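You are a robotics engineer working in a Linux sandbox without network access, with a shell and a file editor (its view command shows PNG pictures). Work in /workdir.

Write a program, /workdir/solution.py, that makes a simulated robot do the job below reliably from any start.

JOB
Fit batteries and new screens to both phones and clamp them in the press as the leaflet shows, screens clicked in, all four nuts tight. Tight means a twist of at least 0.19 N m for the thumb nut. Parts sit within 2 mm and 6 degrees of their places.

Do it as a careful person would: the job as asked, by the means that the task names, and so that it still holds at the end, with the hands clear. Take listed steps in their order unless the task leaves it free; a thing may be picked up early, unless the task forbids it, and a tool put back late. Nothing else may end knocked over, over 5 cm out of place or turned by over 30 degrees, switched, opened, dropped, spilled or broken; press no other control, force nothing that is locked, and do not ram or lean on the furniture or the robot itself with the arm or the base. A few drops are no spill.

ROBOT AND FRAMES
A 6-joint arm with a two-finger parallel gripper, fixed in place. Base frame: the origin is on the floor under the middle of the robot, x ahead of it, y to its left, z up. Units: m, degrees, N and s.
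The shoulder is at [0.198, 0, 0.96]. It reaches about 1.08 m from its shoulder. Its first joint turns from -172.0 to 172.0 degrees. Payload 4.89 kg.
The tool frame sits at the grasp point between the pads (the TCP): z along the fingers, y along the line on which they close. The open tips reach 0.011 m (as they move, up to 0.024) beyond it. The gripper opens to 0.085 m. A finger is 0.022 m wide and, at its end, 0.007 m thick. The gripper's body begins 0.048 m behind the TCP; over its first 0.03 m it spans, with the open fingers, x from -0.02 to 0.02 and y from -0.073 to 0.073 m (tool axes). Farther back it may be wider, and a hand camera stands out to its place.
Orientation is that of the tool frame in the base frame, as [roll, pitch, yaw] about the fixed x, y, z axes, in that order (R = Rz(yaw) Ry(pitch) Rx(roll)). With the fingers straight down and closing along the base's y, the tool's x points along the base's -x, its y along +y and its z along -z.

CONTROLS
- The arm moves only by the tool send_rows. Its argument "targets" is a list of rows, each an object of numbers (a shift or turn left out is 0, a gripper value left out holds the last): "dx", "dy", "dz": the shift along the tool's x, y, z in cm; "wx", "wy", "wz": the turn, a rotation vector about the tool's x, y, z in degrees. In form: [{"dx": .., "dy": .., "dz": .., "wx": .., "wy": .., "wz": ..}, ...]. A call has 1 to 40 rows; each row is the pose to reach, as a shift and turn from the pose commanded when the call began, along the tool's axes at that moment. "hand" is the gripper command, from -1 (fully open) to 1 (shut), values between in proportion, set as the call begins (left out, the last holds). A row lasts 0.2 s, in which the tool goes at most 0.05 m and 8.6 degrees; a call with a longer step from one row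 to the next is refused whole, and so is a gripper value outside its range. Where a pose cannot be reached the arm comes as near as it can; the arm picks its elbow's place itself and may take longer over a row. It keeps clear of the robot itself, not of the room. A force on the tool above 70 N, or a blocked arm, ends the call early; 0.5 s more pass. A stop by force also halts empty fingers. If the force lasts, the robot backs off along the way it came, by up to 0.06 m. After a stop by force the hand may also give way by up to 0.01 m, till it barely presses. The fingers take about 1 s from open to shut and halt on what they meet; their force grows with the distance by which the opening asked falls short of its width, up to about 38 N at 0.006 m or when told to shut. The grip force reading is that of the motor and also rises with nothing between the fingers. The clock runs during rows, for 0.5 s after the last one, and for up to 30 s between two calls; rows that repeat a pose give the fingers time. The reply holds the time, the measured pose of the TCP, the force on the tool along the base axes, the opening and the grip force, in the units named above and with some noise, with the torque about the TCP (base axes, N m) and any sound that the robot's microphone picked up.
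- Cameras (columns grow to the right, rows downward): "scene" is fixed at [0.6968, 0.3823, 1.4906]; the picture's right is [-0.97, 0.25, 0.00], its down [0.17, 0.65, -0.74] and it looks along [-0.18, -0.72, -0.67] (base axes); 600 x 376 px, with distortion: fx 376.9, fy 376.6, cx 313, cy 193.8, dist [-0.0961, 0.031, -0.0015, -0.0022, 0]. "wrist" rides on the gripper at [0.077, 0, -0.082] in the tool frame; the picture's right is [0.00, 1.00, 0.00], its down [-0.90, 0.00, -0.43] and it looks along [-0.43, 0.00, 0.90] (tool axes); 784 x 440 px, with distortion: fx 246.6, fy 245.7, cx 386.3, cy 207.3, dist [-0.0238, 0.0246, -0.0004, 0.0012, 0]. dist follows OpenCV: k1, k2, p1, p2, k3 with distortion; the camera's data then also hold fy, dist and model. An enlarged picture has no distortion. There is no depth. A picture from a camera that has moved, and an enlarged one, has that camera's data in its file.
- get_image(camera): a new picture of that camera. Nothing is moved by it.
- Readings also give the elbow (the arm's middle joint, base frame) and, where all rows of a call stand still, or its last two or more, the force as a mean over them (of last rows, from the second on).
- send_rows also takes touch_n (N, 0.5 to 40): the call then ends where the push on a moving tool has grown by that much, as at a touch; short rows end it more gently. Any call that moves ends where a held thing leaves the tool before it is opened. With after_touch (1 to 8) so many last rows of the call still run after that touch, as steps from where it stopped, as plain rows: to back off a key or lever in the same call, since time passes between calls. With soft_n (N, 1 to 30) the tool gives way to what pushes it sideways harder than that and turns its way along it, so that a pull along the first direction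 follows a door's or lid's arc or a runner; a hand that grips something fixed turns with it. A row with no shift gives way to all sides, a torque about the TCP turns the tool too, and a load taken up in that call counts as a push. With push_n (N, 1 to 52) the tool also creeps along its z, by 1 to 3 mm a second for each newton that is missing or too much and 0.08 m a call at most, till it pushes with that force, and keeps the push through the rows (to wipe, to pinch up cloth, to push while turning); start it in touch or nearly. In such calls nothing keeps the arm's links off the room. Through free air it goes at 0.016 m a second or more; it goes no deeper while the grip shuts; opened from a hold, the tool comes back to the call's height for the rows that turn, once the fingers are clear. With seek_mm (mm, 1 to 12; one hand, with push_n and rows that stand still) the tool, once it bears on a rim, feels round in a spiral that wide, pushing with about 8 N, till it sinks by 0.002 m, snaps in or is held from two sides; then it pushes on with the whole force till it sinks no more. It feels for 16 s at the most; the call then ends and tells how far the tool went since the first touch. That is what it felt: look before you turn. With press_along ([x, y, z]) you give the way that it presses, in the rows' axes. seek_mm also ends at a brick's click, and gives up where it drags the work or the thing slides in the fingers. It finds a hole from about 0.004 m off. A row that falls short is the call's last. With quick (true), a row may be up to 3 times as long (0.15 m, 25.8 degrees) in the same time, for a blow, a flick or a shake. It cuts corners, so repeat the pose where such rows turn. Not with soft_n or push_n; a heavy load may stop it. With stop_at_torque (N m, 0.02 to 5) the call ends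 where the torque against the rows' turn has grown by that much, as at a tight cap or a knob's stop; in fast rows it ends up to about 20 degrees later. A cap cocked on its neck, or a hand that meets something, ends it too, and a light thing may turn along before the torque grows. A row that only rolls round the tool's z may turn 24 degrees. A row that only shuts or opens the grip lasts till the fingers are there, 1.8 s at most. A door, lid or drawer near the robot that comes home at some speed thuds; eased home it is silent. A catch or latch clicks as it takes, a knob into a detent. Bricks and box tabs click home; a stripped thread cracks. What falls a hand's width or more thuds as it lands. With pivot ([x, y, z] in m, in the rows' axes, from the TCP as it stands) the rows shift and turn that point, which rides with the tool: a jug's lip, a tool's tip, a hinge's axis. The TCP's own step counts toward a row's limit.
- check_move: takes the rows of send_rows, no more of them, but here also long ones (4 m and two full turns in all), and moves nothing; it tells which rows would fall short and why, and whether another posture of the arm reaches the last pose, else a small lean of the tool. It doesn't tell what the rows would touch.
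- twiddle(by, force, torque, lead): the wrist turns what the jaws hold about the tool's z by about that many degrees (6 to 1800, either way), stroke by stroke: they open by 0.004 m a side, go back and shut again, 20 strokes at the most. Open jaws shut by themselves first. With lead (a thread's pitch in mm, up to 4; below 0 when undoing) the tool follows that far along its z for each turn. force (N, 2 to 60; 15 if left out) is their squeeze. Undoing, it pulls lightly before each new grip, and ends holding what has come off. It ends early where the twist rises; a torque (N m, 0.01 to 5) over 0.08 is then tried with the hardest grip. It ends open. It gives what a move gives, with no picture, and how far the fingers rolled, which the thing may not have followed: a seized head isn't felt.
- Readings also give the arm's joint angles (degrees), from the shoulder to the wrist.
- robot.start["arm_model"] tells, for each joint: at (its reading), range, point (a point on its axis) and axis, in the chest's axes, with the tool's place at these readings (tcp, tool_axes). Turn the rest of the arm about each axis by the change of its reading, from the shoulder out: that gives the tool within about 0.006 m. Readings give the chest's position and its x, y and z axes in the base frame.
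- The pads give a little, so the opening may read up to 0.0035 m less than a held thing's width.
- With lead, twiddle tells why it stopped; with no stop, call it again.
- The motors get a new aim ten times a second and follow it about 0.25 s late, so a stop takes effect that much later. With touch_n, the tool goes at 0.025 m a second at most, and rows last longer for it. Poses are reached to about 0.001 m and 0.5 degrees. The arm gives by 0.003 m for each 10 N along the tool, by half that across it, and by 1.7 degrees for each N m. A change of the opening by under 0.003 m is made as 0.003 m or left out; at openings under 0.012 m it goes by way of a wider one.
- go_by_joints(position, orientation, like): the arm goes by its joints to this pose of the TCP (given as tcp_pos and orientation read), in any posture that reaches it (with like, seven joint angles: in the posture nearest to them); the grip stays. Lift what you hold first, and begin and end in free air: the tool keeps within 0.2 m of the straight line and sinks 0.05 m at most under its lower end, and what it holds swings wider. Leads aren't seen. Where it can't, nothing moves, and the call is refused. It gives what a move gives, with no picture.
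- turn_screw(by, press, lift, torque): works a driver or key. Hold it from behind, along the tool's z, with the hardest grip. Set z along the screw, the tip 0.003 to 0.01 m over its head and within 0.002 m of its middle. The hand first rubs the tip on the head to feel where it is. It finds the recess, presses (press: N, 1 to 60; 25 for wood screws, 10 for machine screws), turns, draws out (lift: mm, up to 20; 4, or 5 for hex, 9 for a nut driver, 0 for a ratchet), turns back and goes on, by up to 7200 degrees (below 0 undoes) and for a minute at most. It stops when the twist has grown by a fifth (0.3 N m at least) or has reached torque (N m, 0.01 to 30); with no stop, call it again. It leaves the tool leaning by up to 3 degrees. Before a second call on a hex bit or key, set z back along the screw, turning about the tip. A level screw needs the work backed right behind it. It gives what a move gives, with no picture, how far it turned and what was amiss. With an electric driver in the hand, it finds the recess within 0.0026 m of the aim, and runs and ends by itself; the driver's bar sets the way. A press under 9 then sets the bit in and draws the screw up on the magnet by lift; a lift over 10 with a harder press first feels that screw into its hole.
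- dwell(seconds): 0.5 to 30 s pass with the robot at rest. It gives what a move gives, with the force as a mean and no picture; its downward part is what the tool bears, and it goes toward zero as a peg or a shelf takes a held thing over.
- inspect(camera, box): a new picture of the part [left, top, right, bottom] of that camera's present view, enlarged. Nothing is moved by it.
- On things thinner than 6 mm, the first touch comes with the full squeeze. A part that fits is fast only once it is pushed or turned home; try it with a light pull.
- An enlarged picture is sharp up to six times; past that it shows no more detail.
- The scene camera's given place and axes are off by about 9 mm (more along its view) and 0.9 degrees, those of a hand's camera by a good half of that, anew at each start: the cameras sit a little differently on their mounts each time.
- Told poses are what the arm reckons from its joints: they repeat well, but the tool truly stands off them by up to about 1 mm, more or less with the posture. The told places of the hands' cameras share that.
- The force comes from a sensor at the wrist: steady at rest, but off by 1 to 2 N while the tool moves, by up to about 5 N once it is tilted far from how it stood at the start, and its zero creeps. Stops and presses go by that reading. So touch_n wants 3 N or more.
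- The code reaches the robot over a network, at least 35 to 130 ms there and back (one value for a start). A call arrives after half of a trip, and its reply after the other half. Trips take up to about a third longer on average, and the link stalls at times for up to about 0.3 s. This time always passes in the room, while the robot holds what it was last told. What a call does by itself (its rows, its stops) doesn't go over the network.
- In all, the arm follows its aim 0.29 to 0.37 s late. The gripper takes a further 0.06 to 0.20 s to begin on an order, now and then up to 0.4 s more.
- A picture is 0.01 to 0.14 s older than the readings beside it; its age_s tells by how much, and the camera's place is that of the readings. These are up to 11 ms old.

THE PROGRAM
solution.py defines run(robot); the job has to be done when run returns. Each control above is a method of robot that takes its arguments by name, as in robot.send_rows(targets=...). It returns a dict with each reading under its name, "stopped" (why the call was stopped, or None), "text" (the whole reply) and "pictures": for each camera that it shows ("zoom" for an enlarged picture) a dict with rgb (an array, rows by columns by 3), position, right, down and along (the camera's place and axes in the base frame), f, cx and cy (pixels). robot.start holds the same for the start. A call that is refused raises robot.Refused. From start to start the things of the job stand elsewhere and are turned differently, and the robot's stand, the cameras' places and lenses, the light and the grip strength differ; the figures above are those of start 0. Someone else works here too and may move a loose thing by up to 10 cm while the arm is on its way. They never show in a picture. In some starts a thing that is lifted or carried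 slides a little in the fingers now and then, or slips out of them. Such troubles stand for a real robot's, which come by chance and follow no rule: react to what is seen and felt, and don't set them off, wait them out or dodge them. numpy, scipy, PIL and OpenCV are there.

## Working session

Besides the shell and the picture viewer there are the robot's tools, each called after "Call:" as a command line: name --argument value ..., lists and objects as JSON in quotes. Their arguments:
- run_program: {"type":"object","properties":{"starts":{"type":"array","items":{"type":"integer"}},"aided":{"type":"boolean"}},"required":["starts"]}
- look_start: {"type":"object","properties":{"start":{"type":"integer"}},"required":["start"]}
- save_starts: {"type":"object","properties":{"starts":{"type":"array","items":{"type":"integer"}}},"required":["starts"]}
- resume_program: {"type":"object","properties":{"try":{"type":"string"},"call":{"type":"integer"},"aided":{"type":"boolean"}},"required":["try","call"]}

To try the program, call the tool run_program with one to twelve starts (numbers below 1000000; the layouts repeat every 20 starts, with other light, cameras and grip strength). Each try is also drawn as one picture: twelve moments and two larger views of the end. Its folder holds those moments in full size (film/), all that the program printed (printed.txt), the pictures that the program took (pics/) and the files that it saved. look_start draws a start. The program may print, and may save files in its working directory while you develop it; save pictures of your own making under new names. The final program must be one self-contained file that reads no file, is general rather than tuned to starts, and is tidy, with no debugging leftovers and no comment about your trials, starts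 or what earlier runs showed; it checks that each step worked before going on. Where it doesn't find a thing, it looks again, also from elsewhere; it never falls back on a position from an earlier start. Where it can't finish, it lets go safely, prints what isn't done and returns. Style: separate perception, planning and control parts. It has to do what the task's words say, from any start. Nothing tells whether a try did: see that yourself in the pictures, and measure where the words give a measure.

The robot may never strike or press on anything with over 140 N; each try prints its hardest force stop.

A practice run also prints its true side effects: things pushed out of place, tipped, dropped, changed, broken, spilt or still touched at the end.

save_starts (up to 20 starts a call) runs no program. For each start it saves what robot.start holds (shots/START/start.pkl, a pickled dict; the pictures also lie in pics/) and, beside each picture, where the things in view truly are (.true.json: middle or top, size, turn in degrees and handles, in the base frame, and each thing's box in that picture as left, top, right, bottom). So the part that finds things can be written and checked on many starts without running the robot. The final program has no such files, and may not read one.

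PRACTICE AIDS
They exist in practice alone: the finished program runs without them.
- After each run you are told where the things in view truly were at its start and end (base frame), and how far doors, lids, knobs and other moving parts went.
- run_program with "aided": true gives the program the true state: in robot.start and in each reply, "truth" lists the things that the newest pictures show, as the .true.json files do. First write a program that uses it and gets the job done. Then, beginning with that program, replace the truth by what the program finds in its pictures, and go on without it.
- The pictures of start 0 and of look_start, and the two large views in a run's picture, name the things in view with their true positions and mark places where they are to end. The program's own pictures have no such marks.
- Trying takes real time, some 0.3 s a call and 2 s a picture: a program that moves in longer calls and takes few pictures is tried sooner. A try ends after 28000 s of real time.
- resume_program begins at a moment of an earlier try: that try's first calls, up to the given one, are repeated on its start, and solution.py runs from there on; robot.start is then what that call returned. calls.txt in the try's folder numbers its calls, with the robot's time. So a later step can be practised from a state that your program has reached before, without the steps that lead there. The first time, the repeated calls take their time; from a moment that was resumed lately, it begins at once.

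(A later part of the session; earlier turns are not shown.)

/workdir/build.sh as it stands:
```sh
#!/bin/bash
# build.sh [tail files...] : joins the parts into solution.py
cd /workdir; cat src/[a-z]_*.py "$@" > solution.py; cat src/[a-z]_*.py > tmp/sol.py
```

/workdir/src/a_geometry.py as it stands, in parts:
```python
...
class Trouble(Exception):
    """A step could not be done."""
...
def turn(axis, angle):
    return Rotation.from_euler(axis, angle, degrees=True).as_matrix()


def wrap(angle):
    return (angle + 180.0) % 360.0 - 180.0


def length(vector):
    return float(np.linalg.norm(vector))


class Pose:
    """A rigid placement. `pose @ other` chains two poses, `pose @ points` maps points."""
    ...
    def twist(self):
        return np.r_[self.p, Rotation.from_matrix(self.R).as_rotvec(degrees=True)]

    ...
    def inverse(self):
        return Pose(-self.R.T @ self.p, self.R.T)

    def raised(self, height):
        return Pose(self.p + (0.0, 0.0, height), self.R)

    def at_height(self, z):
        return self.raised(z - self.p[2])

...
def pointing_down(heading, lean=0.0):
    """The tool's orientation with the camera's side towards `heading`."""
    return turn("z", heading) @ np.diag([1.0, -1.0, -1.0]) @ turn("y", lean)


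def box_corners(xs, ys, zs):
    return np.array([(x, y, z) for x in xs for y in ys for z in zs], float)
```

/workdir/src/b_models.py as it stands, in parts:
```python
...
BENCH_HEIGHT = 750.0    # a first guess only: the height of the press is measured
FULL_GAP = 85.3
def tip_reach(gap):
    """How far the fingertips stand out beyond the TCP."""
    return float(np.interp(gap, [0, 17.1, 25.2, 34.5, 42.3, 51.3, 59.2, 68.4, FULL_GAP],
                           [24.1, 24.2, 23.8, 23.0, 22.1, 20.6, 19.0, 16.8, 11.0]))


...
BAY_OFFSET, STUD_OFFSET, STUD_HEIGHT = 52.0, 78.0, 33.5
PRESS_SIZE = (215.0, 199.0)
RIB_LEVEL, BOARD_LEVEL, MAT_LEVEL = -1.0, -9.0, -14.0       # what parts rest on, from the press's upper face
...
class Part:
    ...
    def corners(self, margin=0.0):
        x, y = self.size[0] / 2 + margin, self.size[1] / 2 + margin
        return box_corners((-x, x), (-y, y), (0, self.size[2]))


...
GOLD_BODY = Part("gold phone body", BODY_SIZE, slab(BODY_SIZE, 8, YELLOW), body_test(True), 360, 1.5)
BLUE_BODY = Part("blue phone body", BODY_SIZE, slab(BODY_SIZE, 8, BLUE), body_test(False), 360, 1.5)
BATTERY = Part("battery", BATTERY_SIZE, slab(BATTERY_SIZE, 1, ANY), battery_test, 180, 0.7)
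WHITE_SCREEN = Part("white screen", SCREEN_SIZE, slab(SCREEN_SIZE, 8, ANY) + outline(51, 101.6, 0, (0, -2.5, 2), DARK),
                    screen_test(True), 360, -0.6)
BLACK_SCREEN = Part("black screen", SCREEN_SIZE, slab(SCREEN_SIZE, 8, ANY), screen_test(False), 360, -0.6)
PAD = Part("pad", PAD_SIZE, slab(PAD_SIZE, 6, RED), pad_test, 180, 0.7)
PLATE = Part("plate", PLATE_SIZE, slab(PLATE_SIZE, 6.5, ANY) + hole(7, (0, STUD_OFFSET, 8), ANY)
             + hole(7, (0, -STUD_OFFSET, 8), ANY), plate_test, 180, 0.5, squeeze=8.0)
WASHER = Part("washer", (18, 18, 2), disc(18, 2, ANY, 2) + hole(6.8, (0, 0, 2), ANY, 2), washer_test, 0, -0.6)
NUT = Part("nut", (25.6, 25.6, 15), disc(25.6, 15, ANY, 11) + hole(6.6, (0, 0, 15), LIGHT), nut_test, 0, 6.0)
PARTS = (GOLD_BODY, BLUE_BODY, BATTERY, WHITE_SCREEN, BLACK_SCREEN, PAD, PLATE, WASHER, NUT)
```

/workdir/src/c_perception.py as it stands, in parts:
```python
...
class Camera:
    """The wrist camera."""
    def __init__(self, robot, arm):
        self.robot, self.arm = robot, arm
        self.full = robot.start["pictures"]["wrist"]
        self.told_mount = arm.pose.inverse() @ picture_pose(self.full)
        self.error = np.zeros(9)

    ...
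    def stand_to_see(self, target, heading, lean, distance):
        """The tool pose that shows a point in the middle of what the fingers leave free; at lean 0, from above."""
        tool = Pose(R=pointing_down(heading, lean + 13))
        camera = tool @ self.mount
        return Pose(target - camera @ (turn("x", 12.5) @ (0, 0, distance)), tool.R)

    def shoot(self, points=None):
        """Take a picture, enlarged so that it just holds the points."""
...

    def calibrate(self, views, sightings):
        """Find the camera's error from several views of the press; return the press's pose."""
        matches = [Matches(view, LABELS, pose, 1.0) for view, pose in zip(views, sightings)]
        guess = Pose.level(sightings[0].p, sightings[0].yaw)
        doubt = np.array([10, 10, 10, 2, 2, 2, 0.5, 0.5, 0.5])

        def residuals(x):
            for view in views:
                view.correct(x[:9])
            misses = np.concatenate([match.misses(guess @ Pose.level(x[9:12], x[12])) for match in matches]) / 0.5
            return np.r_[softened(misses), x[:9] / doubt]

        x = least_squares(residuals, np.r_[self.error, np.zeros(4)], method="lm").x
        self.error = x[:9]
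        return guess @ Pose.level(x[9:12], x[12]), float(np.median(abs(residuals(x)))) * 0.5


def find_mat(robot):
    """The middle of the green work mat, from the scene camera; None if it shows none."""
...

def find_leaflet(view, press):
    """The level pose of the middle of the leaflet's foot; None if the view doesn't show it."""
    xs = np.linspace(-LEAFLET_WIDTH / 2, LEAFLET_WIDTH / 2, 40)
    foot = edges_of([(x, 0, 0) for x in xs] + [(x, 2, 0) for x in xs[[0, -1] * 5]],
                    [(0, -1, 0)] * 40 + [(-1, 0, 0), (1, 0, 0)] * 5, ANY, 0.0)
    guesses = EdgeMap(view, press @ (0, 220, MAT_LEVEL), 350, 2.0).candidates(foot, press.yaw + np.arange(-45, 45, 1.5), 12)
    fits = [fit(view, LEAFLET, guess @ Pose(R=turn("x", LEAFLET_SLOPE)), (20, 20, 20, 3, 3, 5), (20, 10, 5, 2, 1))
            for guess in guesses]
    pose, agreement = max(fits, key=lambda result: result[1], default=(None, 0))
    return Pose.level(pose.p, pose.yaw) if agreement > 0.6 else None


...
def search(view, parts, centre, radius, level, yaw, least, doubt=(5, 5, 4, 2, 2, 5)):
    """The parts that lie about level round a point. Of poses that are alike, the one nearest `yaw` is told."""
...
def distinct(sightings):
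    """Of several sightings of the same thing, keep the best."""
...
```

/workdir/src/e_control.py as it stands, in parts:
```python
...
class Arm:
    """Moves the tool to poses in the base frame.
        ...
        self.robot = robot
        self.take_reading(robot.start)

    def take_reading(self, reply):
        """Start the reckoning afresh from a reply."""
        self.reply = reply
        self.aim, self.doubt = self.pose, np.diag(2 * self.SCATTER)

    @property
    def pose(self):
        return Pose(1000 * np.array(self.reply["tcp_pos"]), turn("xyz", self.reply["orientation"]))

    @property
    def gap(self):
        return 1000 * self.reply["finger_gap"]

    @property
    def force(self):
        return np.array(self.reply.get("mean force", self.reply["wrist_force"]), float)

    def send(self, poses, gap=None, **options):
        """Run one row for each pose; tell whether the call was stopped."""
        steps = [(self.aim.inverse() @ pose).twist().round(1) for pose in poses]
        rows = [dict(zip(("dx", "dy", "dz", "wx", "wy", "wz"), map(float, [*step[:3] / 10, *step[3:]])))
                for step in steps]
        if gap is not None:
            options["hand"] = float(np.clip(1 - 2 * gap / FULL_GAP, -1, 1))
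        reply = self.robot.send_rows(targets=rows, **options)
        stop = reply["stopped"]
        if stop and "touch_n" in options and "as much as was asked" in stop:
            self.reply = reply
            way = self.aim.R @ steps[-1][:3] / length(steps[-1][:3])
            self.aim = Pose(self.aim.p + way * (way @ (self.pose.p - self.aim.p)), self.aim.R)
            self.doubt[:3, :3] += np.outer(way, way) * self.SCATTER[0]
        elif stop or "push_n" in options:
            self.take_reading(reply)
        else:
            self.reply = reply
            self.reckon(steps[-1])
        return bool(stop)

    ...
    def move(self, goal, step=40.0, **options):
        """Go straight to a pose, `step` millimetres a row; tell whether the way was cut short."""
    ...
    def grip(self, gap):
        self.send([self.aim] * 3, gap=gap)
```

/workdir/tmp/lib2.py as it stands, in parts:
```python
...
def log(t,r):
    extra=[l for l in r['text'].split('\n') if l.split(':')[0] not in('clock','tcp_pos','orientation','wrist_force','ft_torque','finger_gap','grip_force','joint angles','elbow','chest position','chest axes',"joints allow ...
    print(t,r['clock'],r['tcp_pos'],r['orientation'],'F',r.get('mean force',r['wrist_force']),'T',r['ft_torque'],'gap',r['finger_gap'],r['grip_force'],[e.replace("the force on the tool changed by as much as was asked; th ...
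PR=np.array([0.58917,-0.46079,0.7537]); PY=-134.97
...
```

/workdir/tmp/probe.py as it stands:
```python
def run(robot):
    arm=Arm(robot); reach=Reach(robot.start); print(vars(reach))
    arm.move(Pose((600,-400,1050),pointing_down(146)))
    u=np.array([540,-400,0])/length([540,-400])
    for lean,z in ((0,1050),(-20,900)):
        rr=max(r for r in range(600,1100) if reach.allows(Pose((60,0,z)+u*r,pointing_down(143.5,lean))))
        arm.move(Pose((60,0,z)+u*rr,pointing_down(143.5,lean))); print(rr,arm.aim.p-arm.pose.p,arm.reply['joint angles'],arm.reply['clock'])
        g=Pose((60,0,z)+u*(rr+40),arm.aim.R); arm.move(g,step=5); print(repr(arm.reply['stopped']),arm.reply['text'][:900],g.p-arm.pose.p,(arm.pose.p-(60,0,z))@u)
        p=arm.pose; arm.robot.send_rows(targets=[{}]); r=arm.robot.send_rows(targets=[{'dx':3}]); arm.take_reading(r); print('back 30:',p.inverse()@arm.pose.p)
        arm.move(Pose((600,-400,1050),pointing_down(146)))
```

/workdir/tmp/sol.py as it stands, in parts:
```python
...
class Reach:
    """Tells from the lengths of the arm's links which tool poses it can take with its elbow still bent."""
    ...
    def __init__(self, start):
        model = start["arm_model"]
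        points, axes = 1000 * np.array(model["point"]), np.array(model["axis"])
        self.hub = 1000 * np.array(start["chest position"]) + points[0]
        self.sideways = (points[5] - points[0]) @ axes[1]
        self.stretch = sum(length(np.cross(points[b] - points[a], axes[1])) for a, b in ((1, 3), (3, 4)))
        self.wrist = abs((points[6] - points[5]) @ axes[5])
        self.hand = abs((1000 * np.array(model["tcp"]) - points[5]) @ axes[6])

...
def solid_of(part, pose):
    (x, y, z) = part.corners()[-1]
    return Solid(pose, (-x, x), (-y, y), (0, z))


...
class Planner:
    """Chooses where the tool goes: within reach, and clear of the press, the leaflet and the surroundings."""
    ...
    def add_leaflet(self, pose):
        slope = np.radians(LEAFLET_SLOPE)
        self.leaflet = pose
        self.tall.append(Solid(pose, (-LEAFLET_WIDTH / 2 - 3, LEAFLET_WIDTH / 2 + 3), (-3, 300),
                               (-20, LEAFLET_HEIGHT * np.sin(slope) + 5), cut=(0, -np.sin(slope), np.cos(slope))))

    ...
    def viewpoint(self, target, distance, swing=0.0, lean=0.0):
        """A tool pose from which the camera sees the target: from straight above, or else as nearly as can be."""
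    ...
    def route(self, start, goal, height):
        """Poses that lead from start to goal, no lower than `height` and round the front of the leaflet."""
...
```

```bash
cd /workdir; python3 - <<'E'
s=open('src/e_control.py').read()
s=s.replace('''        stop = reply["stopped"]
''','''        stop = reply["stopped"] or ("out of reach" if "short by" in reply["text"] else None)
''')
s=s.replace('''    def send(self, poses''','''    @property
    def holds(self):
        return self.reply["grip_force"] > 4 and self.gap > 5

    def heard(self, sound):
        return sound in str(self.reply.get("heard", ""))

    def send(self, poses''')
s=s.replace('''        self.send([self.aim] * 3, gap=gap)
''','''        self.send([self.aim] * 3, gap=gap)

    def lower(self, goal, force=6.0):
        """Creep to a pose; tell whether something was touched on the way."""
        return self.move(goal, step=1.0, touch_n=force)

    def twiddle(self, angle, squeeze, torque):
        """Screw on what is between the jaws; return how far the fingers rolled and whether the torque was reached."""
        reply = self.robot.twiddle(by=float(angle), force=squeeze, torque=torque, lead=THREAD_PITCH)
        self.take_reading(reply)
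        return reply
''')
open('src/e_control.py','w').write(s)
s=open('src/b_models.py').read()
s=s.replace("PRESS_SIZE = (215.0, 199.0)","PRESS_SIZE, THREAD_PITCH = (215.0, 199.0), 1.0")
open('src/b_models.py','w').write(s)
E
cat > src/f_job.py <<'E'
# ======================================================================================
# The job
# ======================================================================================

@dataclass(frozen=True)
class Step:
    """A part and where it goes: x, y and the height of its underside in the frame of the press."""
    part: Part
    place: tuple
    entry: float        # how high above its place it is lined up
    release: float      # by how much the fingers open to let it go

    def __str__(self):
        end = {0: "", 1: " at the back", -1: " at the front"}[int(np.sign(self.place[1])) * (self.part.symmetry == 0)]
        return f"{self.part.name}{end} in the {'gold' if self.place[0] < 0 else 'blue'} bay"


BAYS = (-BAY_OFFSET, BAY_OFFSET)
STUDS = [(bay, end) for bay in BAYS for end in (-STUD_OFFSET, STUD_OFFSET)]
STEPS = ([Step(body, (bay, 0, 0), 9, 6) for body, bay in zip((GOLD_BODY, BLUE_BODY), BAYS)]
         + [Step(BATTERY, (bay, -9, 1), 9, 4) for bay in BAYS]
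         + [Step(screen, (bay, 0, 7), 6, 6) for screen, bay in zip((WHITE_SCREEN, BLACK_SCREEN), BAYS)]
         + [Step(PAD, (bay, 0, 8), 6, 6) for bay in BAYS]
         + [Step(PLATE, (bay, 0, 13), 24, 6) for bay in BAYS]
         + [Step(WASHER, (*stud, 21), 16, 6) for stud in STUDS]
         + [Step(NUT, (*stud, 29.5), 8, 8) for stud in STUDS])

SURVEYS = ([(x, y, 390, 0) for x, y in ((-330, -90), (-330, 140), (0, 100), (330, 140), (330, -90), (0, -100))],
           [(x, y, 290, 25) for x, ys in ((-440, (-130, 60, 250)), (-220, (250, 60, -130)), (0, (-130, 60)),
                                          (220, (-130, 60, 250)), (440, (250, 60, -130))) for y in ys])


class Job:
    def __init__(self, robot):
        self.robot = robot
        self.arm = Arm(robot)
        self.reach = Reach(robot.start)
        self.camera = Camera(robot, self.arm)
        self.press = self.planner = None
        self.loose = []         # sightings of parts that are still to be fitted
        self.done = []          # steps

    # ---- moving

    def go(self, goal, **options):
        """Travel through free air; tell whether the tool got there."""
        nuts_on = any(step.part is NUT for step in self.done)
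        height = self.press.p[2] + tip_reach(0) + (56 if nuts_on else 44)
        return not any(self.arm.move(pose, **options) for pose in self.planner.route(self.arm.aim, goal, height))

    def look(self, target, distance, points, swing=0.0, lean=0.0):
        """A picture of the points, from a distance to the target; None if there is no place to take it from."""
        tool = self.planner.viewpoint(target, distance, swing, lean)
        if tool is None or not self.go(tool, gap=FULL_GAP):
            return None
        return self.camera.shoot(points)

    # ---- getting to know the bench

    def set_up(self):
        self.arm.move(self.arm.aim.at_height(max(self.arm.aim.p[2], BENCH_HEIGHT + 320)), gap=FULL_GAP)
        self.press = self.find_press()
        self.planner = Planner(self.reach, self.camera, self.press)
        self.find_leaflet()
        self.calibrate()

    def find_press(self):
        mat = find_mat(self.robot)
        here = self.arm.aim.p
        bearing = np.degrees(np.arctan2(*(here if mat is None else mat)[1::-1]))
        for swing in (0, -25, 25, -50, 50, -80, 80):
            outwards = turn("z", bearing + swing)[:, 0]
            tool = Pose(560 * outwards + (0, 0, BENCH_HEIGHT + 340), pointing_down(bearing + swing + 180, 8))
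            self.arm.move(tool)
            press = find_press(self.camera.shoot(), (*(650 * outwards[:2]), BENCH_HEIGHT), 450)
            if press is not None:
                return Pose.level(press.p, press.yaw)
        raise Trouble("the press was not found")

    def find_leaflet(self):
        for x, lean in ((0, -48), (-80, -40), (80, -40)):
            self.arm.move(self.camera.stand_to_see(self.press @ (x, 220, 70), self.planner.heading, lean, 400))
            leaflet = find_leaflet(self.camera.shoot(), self.press)
            if leaflet is not None:
                self.planner.add_leaflet(leaflet)
                return

    def calibrate(self):
        """Look at the press from many sides to find where it is, and where the camera really sits."""
        views, sightings = [], []
        for swing, lean, distance in ((0, 0, 340), (0, -33, 260), (-45, -25, 200), (-80, 0, 300), (-30, 27, 240),
                                      (30, 27, 200), (80, 0, 200), (45, -25, 280), (0, -8, 190)):
            view = self.look(self.press.p, distance, self.press @ box_corners((-115, 115), (-105, 105), [0]), swing, lean)
            seen = view and find_press(view, self.press.p, 130)
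            if seen:
                views.append(view)
                sightings.append(seen)
        if len(views) < 5:
            raise Trouble("the press could not be seen well enough")
        self.press, miss = self.camera.calibrate(views, sightings)
        leaflet, self.planner = self.planner.leaflet, Planner(self.reach, self.camera, self.press)
        if leaflet is not None:
            self.planner.add_leaflet(leaflet)

    # ---- finding parts

    def seat(self, step):
        return self.press @ Pose(step.place)

    def note(self, sightings):
        """Remember sightings, apart from those of parts that are already fitted."""
        def is_fitted(seen):
            return any(step.part is seen.part and length((self.seat(step).p - seen.pose.p)[:2]) < 10 for step in self.done)

        self.loose = distinct(self.loose + [seen for seen in sightings if not is_fitted(seen)])

    def scan(self, parts, centre, distance, swing=0.0, levels=(-5,)):
        """Look over the bench round a point and note the parts of these kinds."""
        half = 0.46 * distance
        view = self.look(centre, distance, centre + box_corners([0], (-half, half), [0]) @ turn("z", self.press.yaw + swing).T, swing)
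        for level in levels if view else ():
            self.note(search(view, parts, centre, 1.7 * half, self.press.p[2] + level, self.press.yaw, least=0.55))

    def survey(self, parts, stations, enough):
        for x, y, distance, swing in stations:
            if not enough():
                self.scan(parts, self.press @ (x, y, 0), distance, swing)

    def look_closely(self, part, pose, swing=0.0):
        """Look down on a part that is thought to lie at a pose; None if it isn't there."""
        view = self.look(pose @ (0, 0, part.size[2]), 150 + 0.35 * part.size[1], pose @ part.corners(25), swing)
        found = search(view, [part], pose.p, part.size[1] / 2 + 30, pose.p[2], self.press.yaw, least=0.72,
                       doubt=(5, 5, 8, 6, 6, 5)) if view else []
        return min(found, key=lambda seen: length(seen.pose.p - pose.p), default=None)

    def locate(self, step):
        """The pose of a loose part for this step, seen from close above."""
        part, seat = step.part, self.seat(step)

        def rumours():
            return [seen for seen in self.loose if seen.part is part]

        for stations in (*SURVEYS, SURVEYS[0], []):
            while rumours():
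                rumour = min(rumours(), key=lambda seen: length(seen.pose.p - seat.p) + 1000 * max(0, 0.85 - seen.agreement))
                self.loose.remove(rumour)
                seen = self.look_closely(part, rumour.pose)
                if seen:
                    return seen.pose
            self.survey([part], stations, enough=lambda: any(seen.agreement > 0.85 for seen in rumours()))
        raise Trouble(f"no {part.name} was found")

    def at_rest(self, pose):
        """The pose laid flat on the ribs, a board, the mat or the press if it is about so, else None."""
        x, y, z = self.press.inverse() @ pose.p
        on_press = abs(x) < PRESS_SIZE[0] / 2 and abs(y) < PRESS_SIZE[1] / 2
        level = min([0.0] if on_press else [RIB_LEVEL, BOARD_LEVEL, MAT_LEVEL], key=lambda level: abs(level - z))
        return Pose.level(self.press @ (x, y, level), pose.yaw) if abs(level - z) < 2.5 else None

    # ---- handling

    def pick(self, part, pose):
        """Take the part; return how it lies in the tool's frame, or None if that failed."""
        flat = self.at_rest(pose) if pose.tilt < (3 if part.symmetry else 12) else None
        pose, doubt = (flat, (3, 3, 0.02, 0.02, 0.02, 3)) if flat else (pose, (3, 3, 3, 3, 3, 3))
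        others = [solid_of(seen.part, seen.pose) for seen in self.loose if seen.agreement > 0.85]
        grasps = self.planner.grasps(part, pose, others)
        if not grasps:
            raise Trouble(f"the {part.name} lies out of reach")
        grasp, hold = grasps[0], grasps[0].tool.inverse() @ pose
        if not self.go(grasp.tool.raised(part.size[2] + 14), gap=grasp.opening):
            return None
        seen = recognise(self.camera.shoot(pose @ part.corners(8)), part, pose, doubt)
        if seen is None:
            return None
        tool = seen.pose @ hold.inverse()
        self.arm.move(tool.raised(part.size[2] + 5))
        self.arm.move(tool, step=2.5, touch_n=5.0)
        if self.arm.pose.p[2] - tool.p[2] > 0.45 * part.size[2] + 0.5:
            return None
        hold = self.arm.pose.inverse() @ seen.pose
        self.arm.grip(part.size[0] - part.squeeze)
        if not self.arm.holds or abs(self.arm.gap - part.size[0] + 1) > 2.5:
            self.arm.grip(grasp.opening)
            return None
        self.arm.move(self.arm.aim.raised(12), step=6.0)
        return hold if self.arm.holds else None

    def measure_hold(self, part, hold):
        """How the part lies in the fingers now; None if it can't be made out."""
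        view = self.camera.shoot(self.arm.pose @ hold @ part.corners(10))
        best = None
        for shift, pitch in ((0, 0), (6, 0), (-6, 0), (0, 7), (0, -7), (14, 0), (-14, 0), (0, 15), (0, -15)):
            guess = view.tool @ hold @ Pose((0, shift, 0), turn("x", pitch))
            seen = recognise(view, part, guess, (1, 5, 2, 4 if part.symmetry else 0.3, 0.1, 0.5), least=0.55)
            if seen and (best is None or seen.agreement > best.agreement + 0.05):
                best = seen
            if best and best.agreement > 0.8:
                break
        return best and view.tool.inverse() @ best.pose

    def place(self, step, hold):
        """Set the held part in its place and let go; tell whether it got there in the fingers."""
        part, seat = step.part, self.seat(step)
        if part.symmetry == 0:
            seat = min((seat @ Pose.level((0, 0, 0), yaw) for yaw in range(-90, 91, 15)),
                       key=lambda pose: abs(wrap((pose @ hold.inverse()).yaw - self.planner.heading)))
        above = seat.raised(step.entry)
        if not self.go(above @ hold.inverse()) or not self.arm.holds:
            return False
        hold = self.measure_hold(part, hold) or hold
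        self.arm.move(above @ hold.inverse())
        self.arm.lower(seat.raised(-2) @ hold.inverse())
        self.short = (self.arm.pose @ hold).p[2] - seat.p[2]
        self.arm.grip(part.size[0] + step.release)
        self.arm.move(self.arm.aim.raised(step.entry + 10))
        return True

    def inspect_step(self, step):
        """How the part lies relative to its place, from above; None if it isn't seen there."""
        part, seat = step.part, self.seat(step)
        view = self.look(seat @ (0, 0, part.size[2]), 150 + 0.35 * part.size[1], seat @ part.corners(12))
        seen = view and recognise(view, part, seat, (2, 2, 2, 2, 2, 2), least=0.6)
        return seen and seat.inverse() @ seen.pose

    def click_screen(self, step):
        """Press the screen home with the shut fingertips."""
        top = self.seat(step) @ Pose((0, 0, step.part.size[2] + tip_reach(0)), pointing_down(270))
        self.go(top.raised(8), gap=0.5)
        self.arm.lower(top.raised(-4), force=4.0)
        clicked = False
        while not clicked and self.arm.force[2] < 55:
            self.arm.send([self.arm.aim.raised(-2)] * 3)
            clicked = self.arm.heard("snap")
        self.arm.move(top.raised(15), step=8.0)
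        return clicked

    def start_nut(self, step):
        tool = self.seat(step) @ Pose((0, 0, 3 + tip_reach(NUT.size[0])), pointing_down(270))
        self.go(tool.raised(20), gap=NUT.size[0] + 12)
        self.arm.move(tool, step=2.5, touch_n=5.0)
        self.arm.twiddle(720, 15, 0.05)
        self.arm.move(self.arm.aim.raised(25))

    def fit_part(self, step):
        for _ in range(4):
            pose = self.locate(step)
            hold = self.pick(step.part, pose)
            if hold is not None and self.place(step, hold):
                offset = self.inspect_step(step)
                if offset is not None and length(offset.p[:2]) < 2:
                    return
            self.scan([step.part], self.arm.pose.at_height(self.press.p[2]).p, 300, levels=(-1, -14, 10, 22))
        raise Trouble(f"the {step} could not be fitted")

    def assemble(self):
        self.survey(PARTS, SURVEYS[0], enough=lambda: False)
        for step in STEPS:
            self.fit_part(step)
            if step.part in (WHITE_SCREEN, BLACK_SCREEN) and not self.click_screen(step):
                raise Trouble(f"the {step} did not click in")
            self.done.append(step)
            if step.part is NUT:
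                self.start_nut(step)


E
cat > tmp/hooks.py <<'E'
import pickle as _pk, time as _time, traceback as _tb
np.set_printoptions(precision=2,suppress=True,linewidth=220)
_LOG=[]; _TAG=['']; _F=open('trace.txt','w'); _S=[None]; _J=[None]
def _say(*a): print(*a,file=_F,flush=True)
_STD=('clock','tcp_pos','orientation','wrist_force','ft_torque','finger_gap','grip_force','joint angles','elbow','chest position','chest axes',"joints allow a turn about the tool's z of",'mean force')
class _Spy:
    def __init__(s,r): s.r=r; s.start=r.start; s.Refused=r.Refused; s.truth=r.start.get('truth'); s.n=0; _S[0]=s; s.clock=0
    def __getattr__(s,name):
        f=getattr(s.r,name)
        def g(**kw):
            out=f(**kw); s.n+=1
            if name=='inspect':
                s.truth=out.get('truth')
                _LOG.append(dict(tag=_TAG[0],call=s.n,camera=kw['camera'],picture={k:v for k,v in out['pictures']['zoom'].items() if k!='rgb'},truth=s.truth))
                _say(f'    #{s.n} picture {len(_LOG)-1}')
            else:
                s.clock=out['clock']
                extra=[l.replace("the force on the tool changed by as much as was asked; the commanded pose now lies on the row's line, as far along as the tool got",'touch') for l in out['text'].split('\n') if l.split(':')[0] not in _STD and not l.startswith('truth')]
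                p=1000*np.array(out['tcp_pos']); P=_J[0].press if _J[0] else None
                if P is not None: p=P.inverse()@p
                _say(f"    #{s.n} {out['clock']} {name[:4]} {({k:(round(v,2) if isinstance(v,float) else v) for k,v in kw.items() if k!='targets'})} p{p.round(1)} F{np.array(out.get('mean force',out['wrist_force'])).round(1)} T{out['ft_torque'][2]} gap {out['finger_gap']*1000:.1f}/{out['grip_force']}",*(['!!']+extra if extra else []))
            return out
        return g
def _fmt(x):
    P=_J[0].press
    if isinstance(x,Pose): return str(x.twist())
    if isinstance(x,Sighting): return f'<{x.part.name} {(P.inverse()@x.pose).twist()} {x.agreement:.2f}>'
    if isinstance(x,Part): return x.name
    if isinstance(x,Step): return str(x)
    if isinstance(x,(list,tuple)): return '['+', '.join(_fmt(y) for y in x[:6])+']'
    if isinstance(x,(View,)) or callable(x): return '.'
    return str(x.round(1) if isinstance(x,np.ndarray) else x)
def _trace(cls,name,rel=False):
    f=getattr(cls,name)
    def g(self,*a,**k):
        old=_TAG[0]; _TAG[0]=name+' '+(_fmt(a[0]) if a and isinstance(a[0],(Part,Step)) else ''); tag=_TAG[0]; t=_time.time()
        _say(f'> {tag} #{_S[0].n}')
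        try: out=f(self,*a,**k)
        finally: _TAG[0]=old
        _say(f'< {tag}:',_fmt(_J[0].press.inverse()@out if rel and out is not None else out),f'({_time.time()-t:.0f}s)'); return out
    setattr(cls,name,g)
for _n in ('find_leaflet','calibrate','scan','look_closely','pick','measure_hold','place','inspect_step','click_screen','start_nut','fit_part','tighten','run_down','nut_height','recover','feel','put_down','seat_battery','final_check'):
    if hasattr(Job,_n): _trace(Job,_n)
_shoot=Camera.shoot
def _shoot2(self,*a,**k):
    v=_shoot(self,*a,**k); _LOG[-1].update(tool=(v.tool.p,v.tool.R),gap=self.arm.gap); return v
Camera.shoot=_shoot2
_rec=recognise
def recognise(view,part,guess,*a,**k):
    out=_rec(view,part,guess,*a,**k)
    if not _TAG[0].startswith(('scan','look_cl')):
        _LOG[-1].setdefault('fits',[]).append((part.name,(guess.p,guess.R),out and (out.pose.p,out.pose.R),out and out.agreement))
        _say('      fit',out and ((guess.inverse()@out.pose).twist(),round(float(out.agreement),2)))
    return out
_init=Job.__init__
def _init2(self,robot): _J[0]=self; _init(self,_Spy(robot))
Job.__init__=_init2
def _dump(job):
    _pk.dump(dict(log=_LOG,error=job.camera.error,press=None if job.press is None else (job.press.p,job.press.R),leaflet=job.planner and job.planner.leaflet and (job.planner.leaflet.p,job.planner.leaflet.R)),open('log.pkl','wb'))
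E
cat > tmp/main1.py <<'E'
def run(robot):
    t0=_time.time(); job=Job(robot)
    try:
        job.set_up(); _say('PRESS',job.press.p,job.press.yaw,job.camera.error,job.planner.leaflet and (job.press.inverse()@job.planner.leaflet).twist())
        top=job.press@Pose((0,0,tip_reach(0)),pointing_down(270)); job.go(top.raised(6),gap=0.5); job.arm.lower(top.raised(-3),4.0); _say('TOUCH',job.arm.pose.p-top.p,job.arm.force); job.arm.move(top.raised(30))
        job.assemble()
    except Exception as e:
        _say(_tb.format_exc()); print('FAILED',repr(e))
    finally:
        _dump(job); print(len(job.done),'steps; wall',round(_time.time()-t0))
E
./build.sh tmp/hooks.py tmp/main1.py; python3 -c "import solution"; rm -f trace.txt
```

```text
(no output)
```

Call:
run_program --starts '[24,38,45]' --aided true

```text
start 24: the program ran to its end; ended at 125 s after 95 calls; force stops 0; side effects: none; picture: runs/017_start24/film.png
truly, at the start (base frame, m): gold phone body middle [0.63, -0.172, 0.756], turned -135.0 degrees; slim battery middle [0.784, -0.216, 0.755], turned -135.0 degrees; silicone pad middle [0.754, -0.047, 0.755], turned -135.0 degrees; press plate middle [0.754, -0.296, 0.757], turned -135.0 degrees; washer middle [0.812, -0.159, 0.754], turned -135.0 degrees; washer middle [0.848, -0.124, 0.754], turned -135.0 degrees; blue phone body middle [0.37, -0.432, 0.756], turned -135.0 degrees; slim battery middle [0.414, -0.586, 0.755], turned -135.0 degrees; silicone pad middle [0.245, -0.556, 0.755], turned -135.0 degrees; press plate middle [0.494, -0.556, 0.757], turned -135.0 degrees; washer middle [0.357, -0.614, 0.754], turned -135.0 degrees; washer middle [0.322, -0.65, 0.754], turned -135.0 degrees; white screen middle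 [0.692, -0.11, 0.754], turned -135.0 degrees; thumb nut middle [0.983, -0.301, 0.747], turned 38.0 degrees; thumb nut middle [0.994, -0.166, 0.747], turned -31.0 degrees; black screen middle [0.308, -0.494, 0.754], turned -135.0 degrees
truly, at the end (base frame, m): gold phone body middle [0.624, -0.354, 0.757], turned -135.0 degrees; slim battery middle [0.784, -0.216, 0.755], turned -135.0 degrees; silicone pad middle [0.754, -0.047, 0.755], turned -135.0 degrees; press plate middle [0.754, -0.296, 0.757], turned -135.0 degrees; washer middle [0.812, -0.159, 0.754], turned -135.0 degrees; washer middle [0.848, -0.124, 0.754], turned -135.0 degrees; blue phone body middle [0.37, -0.432, 0.756], turned -135.0 degrees; slim battery middle [0.414, -0.586, 0.755], turned -135.0 degrees; silicone pad middle [0.245, -0.556, 0.755], turned -135.0 degrees; press plate middle [0.494, -0.556, 0.757], turned -135.0 degrees; washer middle [0.357, -0.614, 0.754], turned -135.0 degrees; washer middle [0.322, -0.65, 0.754], turned -135.0 degrees; white screen middle [0.692, -0.11, 0.754], turned -135.0 degrees; thumb nut middle [0.983, -0.301, 0.747], turned 38.0 degrees; thumb nut middle [0.994, -0.166, 0.747], turned -31.0 degrees; black screen middle [0.308, -0.494, 0.754], turned -135.0 degrees
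FAILED Trouble('the blue phone body in the blue bay could not be fitted')
1 steps; wall 125

start 38: the program ran to its end; ended at 608 s after 470 calls; force stops 0; side effects: none; picture: runs/017_start38/film.png
truly, at the start (base frame, m): gold phone body middle [0.485, -0.085, 0.756], turned -137.0 degrees; slim battery middle [0.637, -0.135, 0.755], turned -137.0 degrees; silicone pad middle [0.614, 0.034, 0.755], turned -137.0 degrees; press plate middle [0.603, -0.214, 0.757], turned -137.0 degrees; washer middle [0.667, -0.08, 0.754], turned -137.0 degrees; washer middle [0.704, -0.046, 0.754], turned -137.0 degrees; blue phone body middle [0.228, -0.353, 0.756], turned -132.0 degrees; slim battery middle [0.28, -0.504, 0.755], turned -132.0 degrees; silicone pad middle [0.11, -0.484, 0.755], turned -132.0 degrees; press plate middle [0.358, -0.469, 0.757], turned -132.0 degrees; washer middle [0.225, -0.535, 0.754], turned -132.0 degrees; washer middle [0.192, -0.573, 0.754], turned -132.0 degrees; white screen middle [0.549, -0.026, 0.754], turned -137.0 degrees; thumb nut middle [0.748, 0.089, 0.747], turned -71.0 degrees; thumb nut middle [0.87, -0.219, 0.747], turned 63.0 degrees; black screen middle [0.169, -0.418, 0.754], turned -132.0 degrees
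truly, at the end (base frame, m): gold phone body middle [0.484, -0.283, 0.757], turned -135.0 degrees; silicone pad middle [0.484, -0.284, 0.765], turned -135.0 degrees; press plate middle [0.484, -0.283, 0.771], turned -135.0 degrees; washer middle [0.673, -0.075, 0.751], turned -135.0 degrees; washer middle [0.428, -0.228, 0.776], turned -138.0 degrees; blue phone body middle [0.41, -0.357, 0.757], turned -135.0 degrees; silicone pad middle [0.41, -0.357, 0.765], turned -135.0 degrees; press plate middle [0.41, -0.357, 0.771], turned -135.0 degrees; washer middle [0.538, -0.338, 0.776], turned -131.0 degrees; washer middle [0.354, -0.302, 0.776], turned -131.0 degrees; white screen middle [0.484, -0.283, 0.761], turned -135.0 degrees; thumb nut middle [0.748, 0.089, 0.747], turned -71.0 degrees; thumb nut middle [0.87, -0.219, 0.747], turned 63.0 degrees; black screen middle [0.41, -0.357, 0.761], turned -135.0 degrees; parts board middle [0.614, -0.096, 0.746], turned -137.0 degrees; leaflet middle [0.716, -0.416, 0.873], turned -136.0 degrees
FAILED Trouble('the washer at the back in the blue bay could not be fitted')
13 steps; wall 572

start 45: the program ran to its end; ended at 296 s after 225 calls; force stops 0; side effects: none; picture: runs/017_start45/film.png
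truly, at the start (base frame, m): gold phone body middle [0.618, -0.099, 0.756], turned -137.0 degrees; slim battery middle [0.771, -0.148, 0.755], turned -137.0 degrees; silicone pad middle [0.746, 0.022, 0.755], turned -137.0 degrees; press plate middle [0.738, -0.227, 0.757], turned -137.0 degrees; washer middle [0.8, -0.092, 0.754], turned -137.0 degrees; washer middle [0.837, -0.057, 0.754], turned -137.0 degrees; blue phone body middle [0.384, -0.333, 0.756], turned -138.0 degrees; slim battery middle [0.419, -0.489, 0.755], turned -138.0 degrees; silicone pad middle [0.253, -0.45, 0.755], turned -138.0 degrees; press plate middle [0.501, -0.463, 0.757], turned -138.0 degrees; white screen middle [0.682, -0.039, 0.754], turned -137.0 degrees; thumb nut middle [0.96, -0.25, 0.747], turned -17.0 degrees; thumb nut middle [0.854, -0.197, 0.752], turned -45.0 degrees; black screen middle [0.318, -0.392, 0.754], turned -138.0 degrees; thumb nut middle [0.202, -0.548, 0.747], turned 23.0 degrees; thumb nut middle [0.263, -0.627, 0.747], turned -103.0 degrees
truly, at the end (base frame, m): gold phone body middle [0.625, -0.283, 0.757], turned -135.0 degrees; silicone pad middle [0.746, 0.022, 0.755], turned -137.0 degrees; press plate middle [0.738, -0.227, 0.757], turned -137.0 degrees; washer middle [0.8, -0.092, 0.754], turned -137.0 degrees; washer middle [0.837, -0.057, 0.754], turned -137.0 degrees; blue phone body middle [0.552, -0.356, 0.757], turned -135.0 degrees; silicone pad middle [0.253, -0.45, 0.755], turned -138.0 degrees; press plate middle [0.501, -0.463, 0.757], turned -138.0 degrees; washer middle [0.361, -0.514, 0.754], turned -138.0 degrees; washer middle [0.324, -0.548, 0.754], turned -138.0 degrees; white screen middle [0.625, -0.283, 0.761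], turned -135.0 degrees; thumb nut middle [0.96, -0.25, 0.747], turned -17.0 degrees; thumb nut middle [0.854, -0.197, 0.752], turned -45.0 degrees; black screen middle [0.552, -0.356, 0.761], turned -135.0 degrees; thumb nut middle [0.202, -0.548, 0.747], turned 23.0 degrees; thumb nut middle [0.263, -0.627, 0.747], turned -103.0 degrees
FAILED Trouble('the pad in the gold bay could not be fitted')
6 steps; wall 291
```

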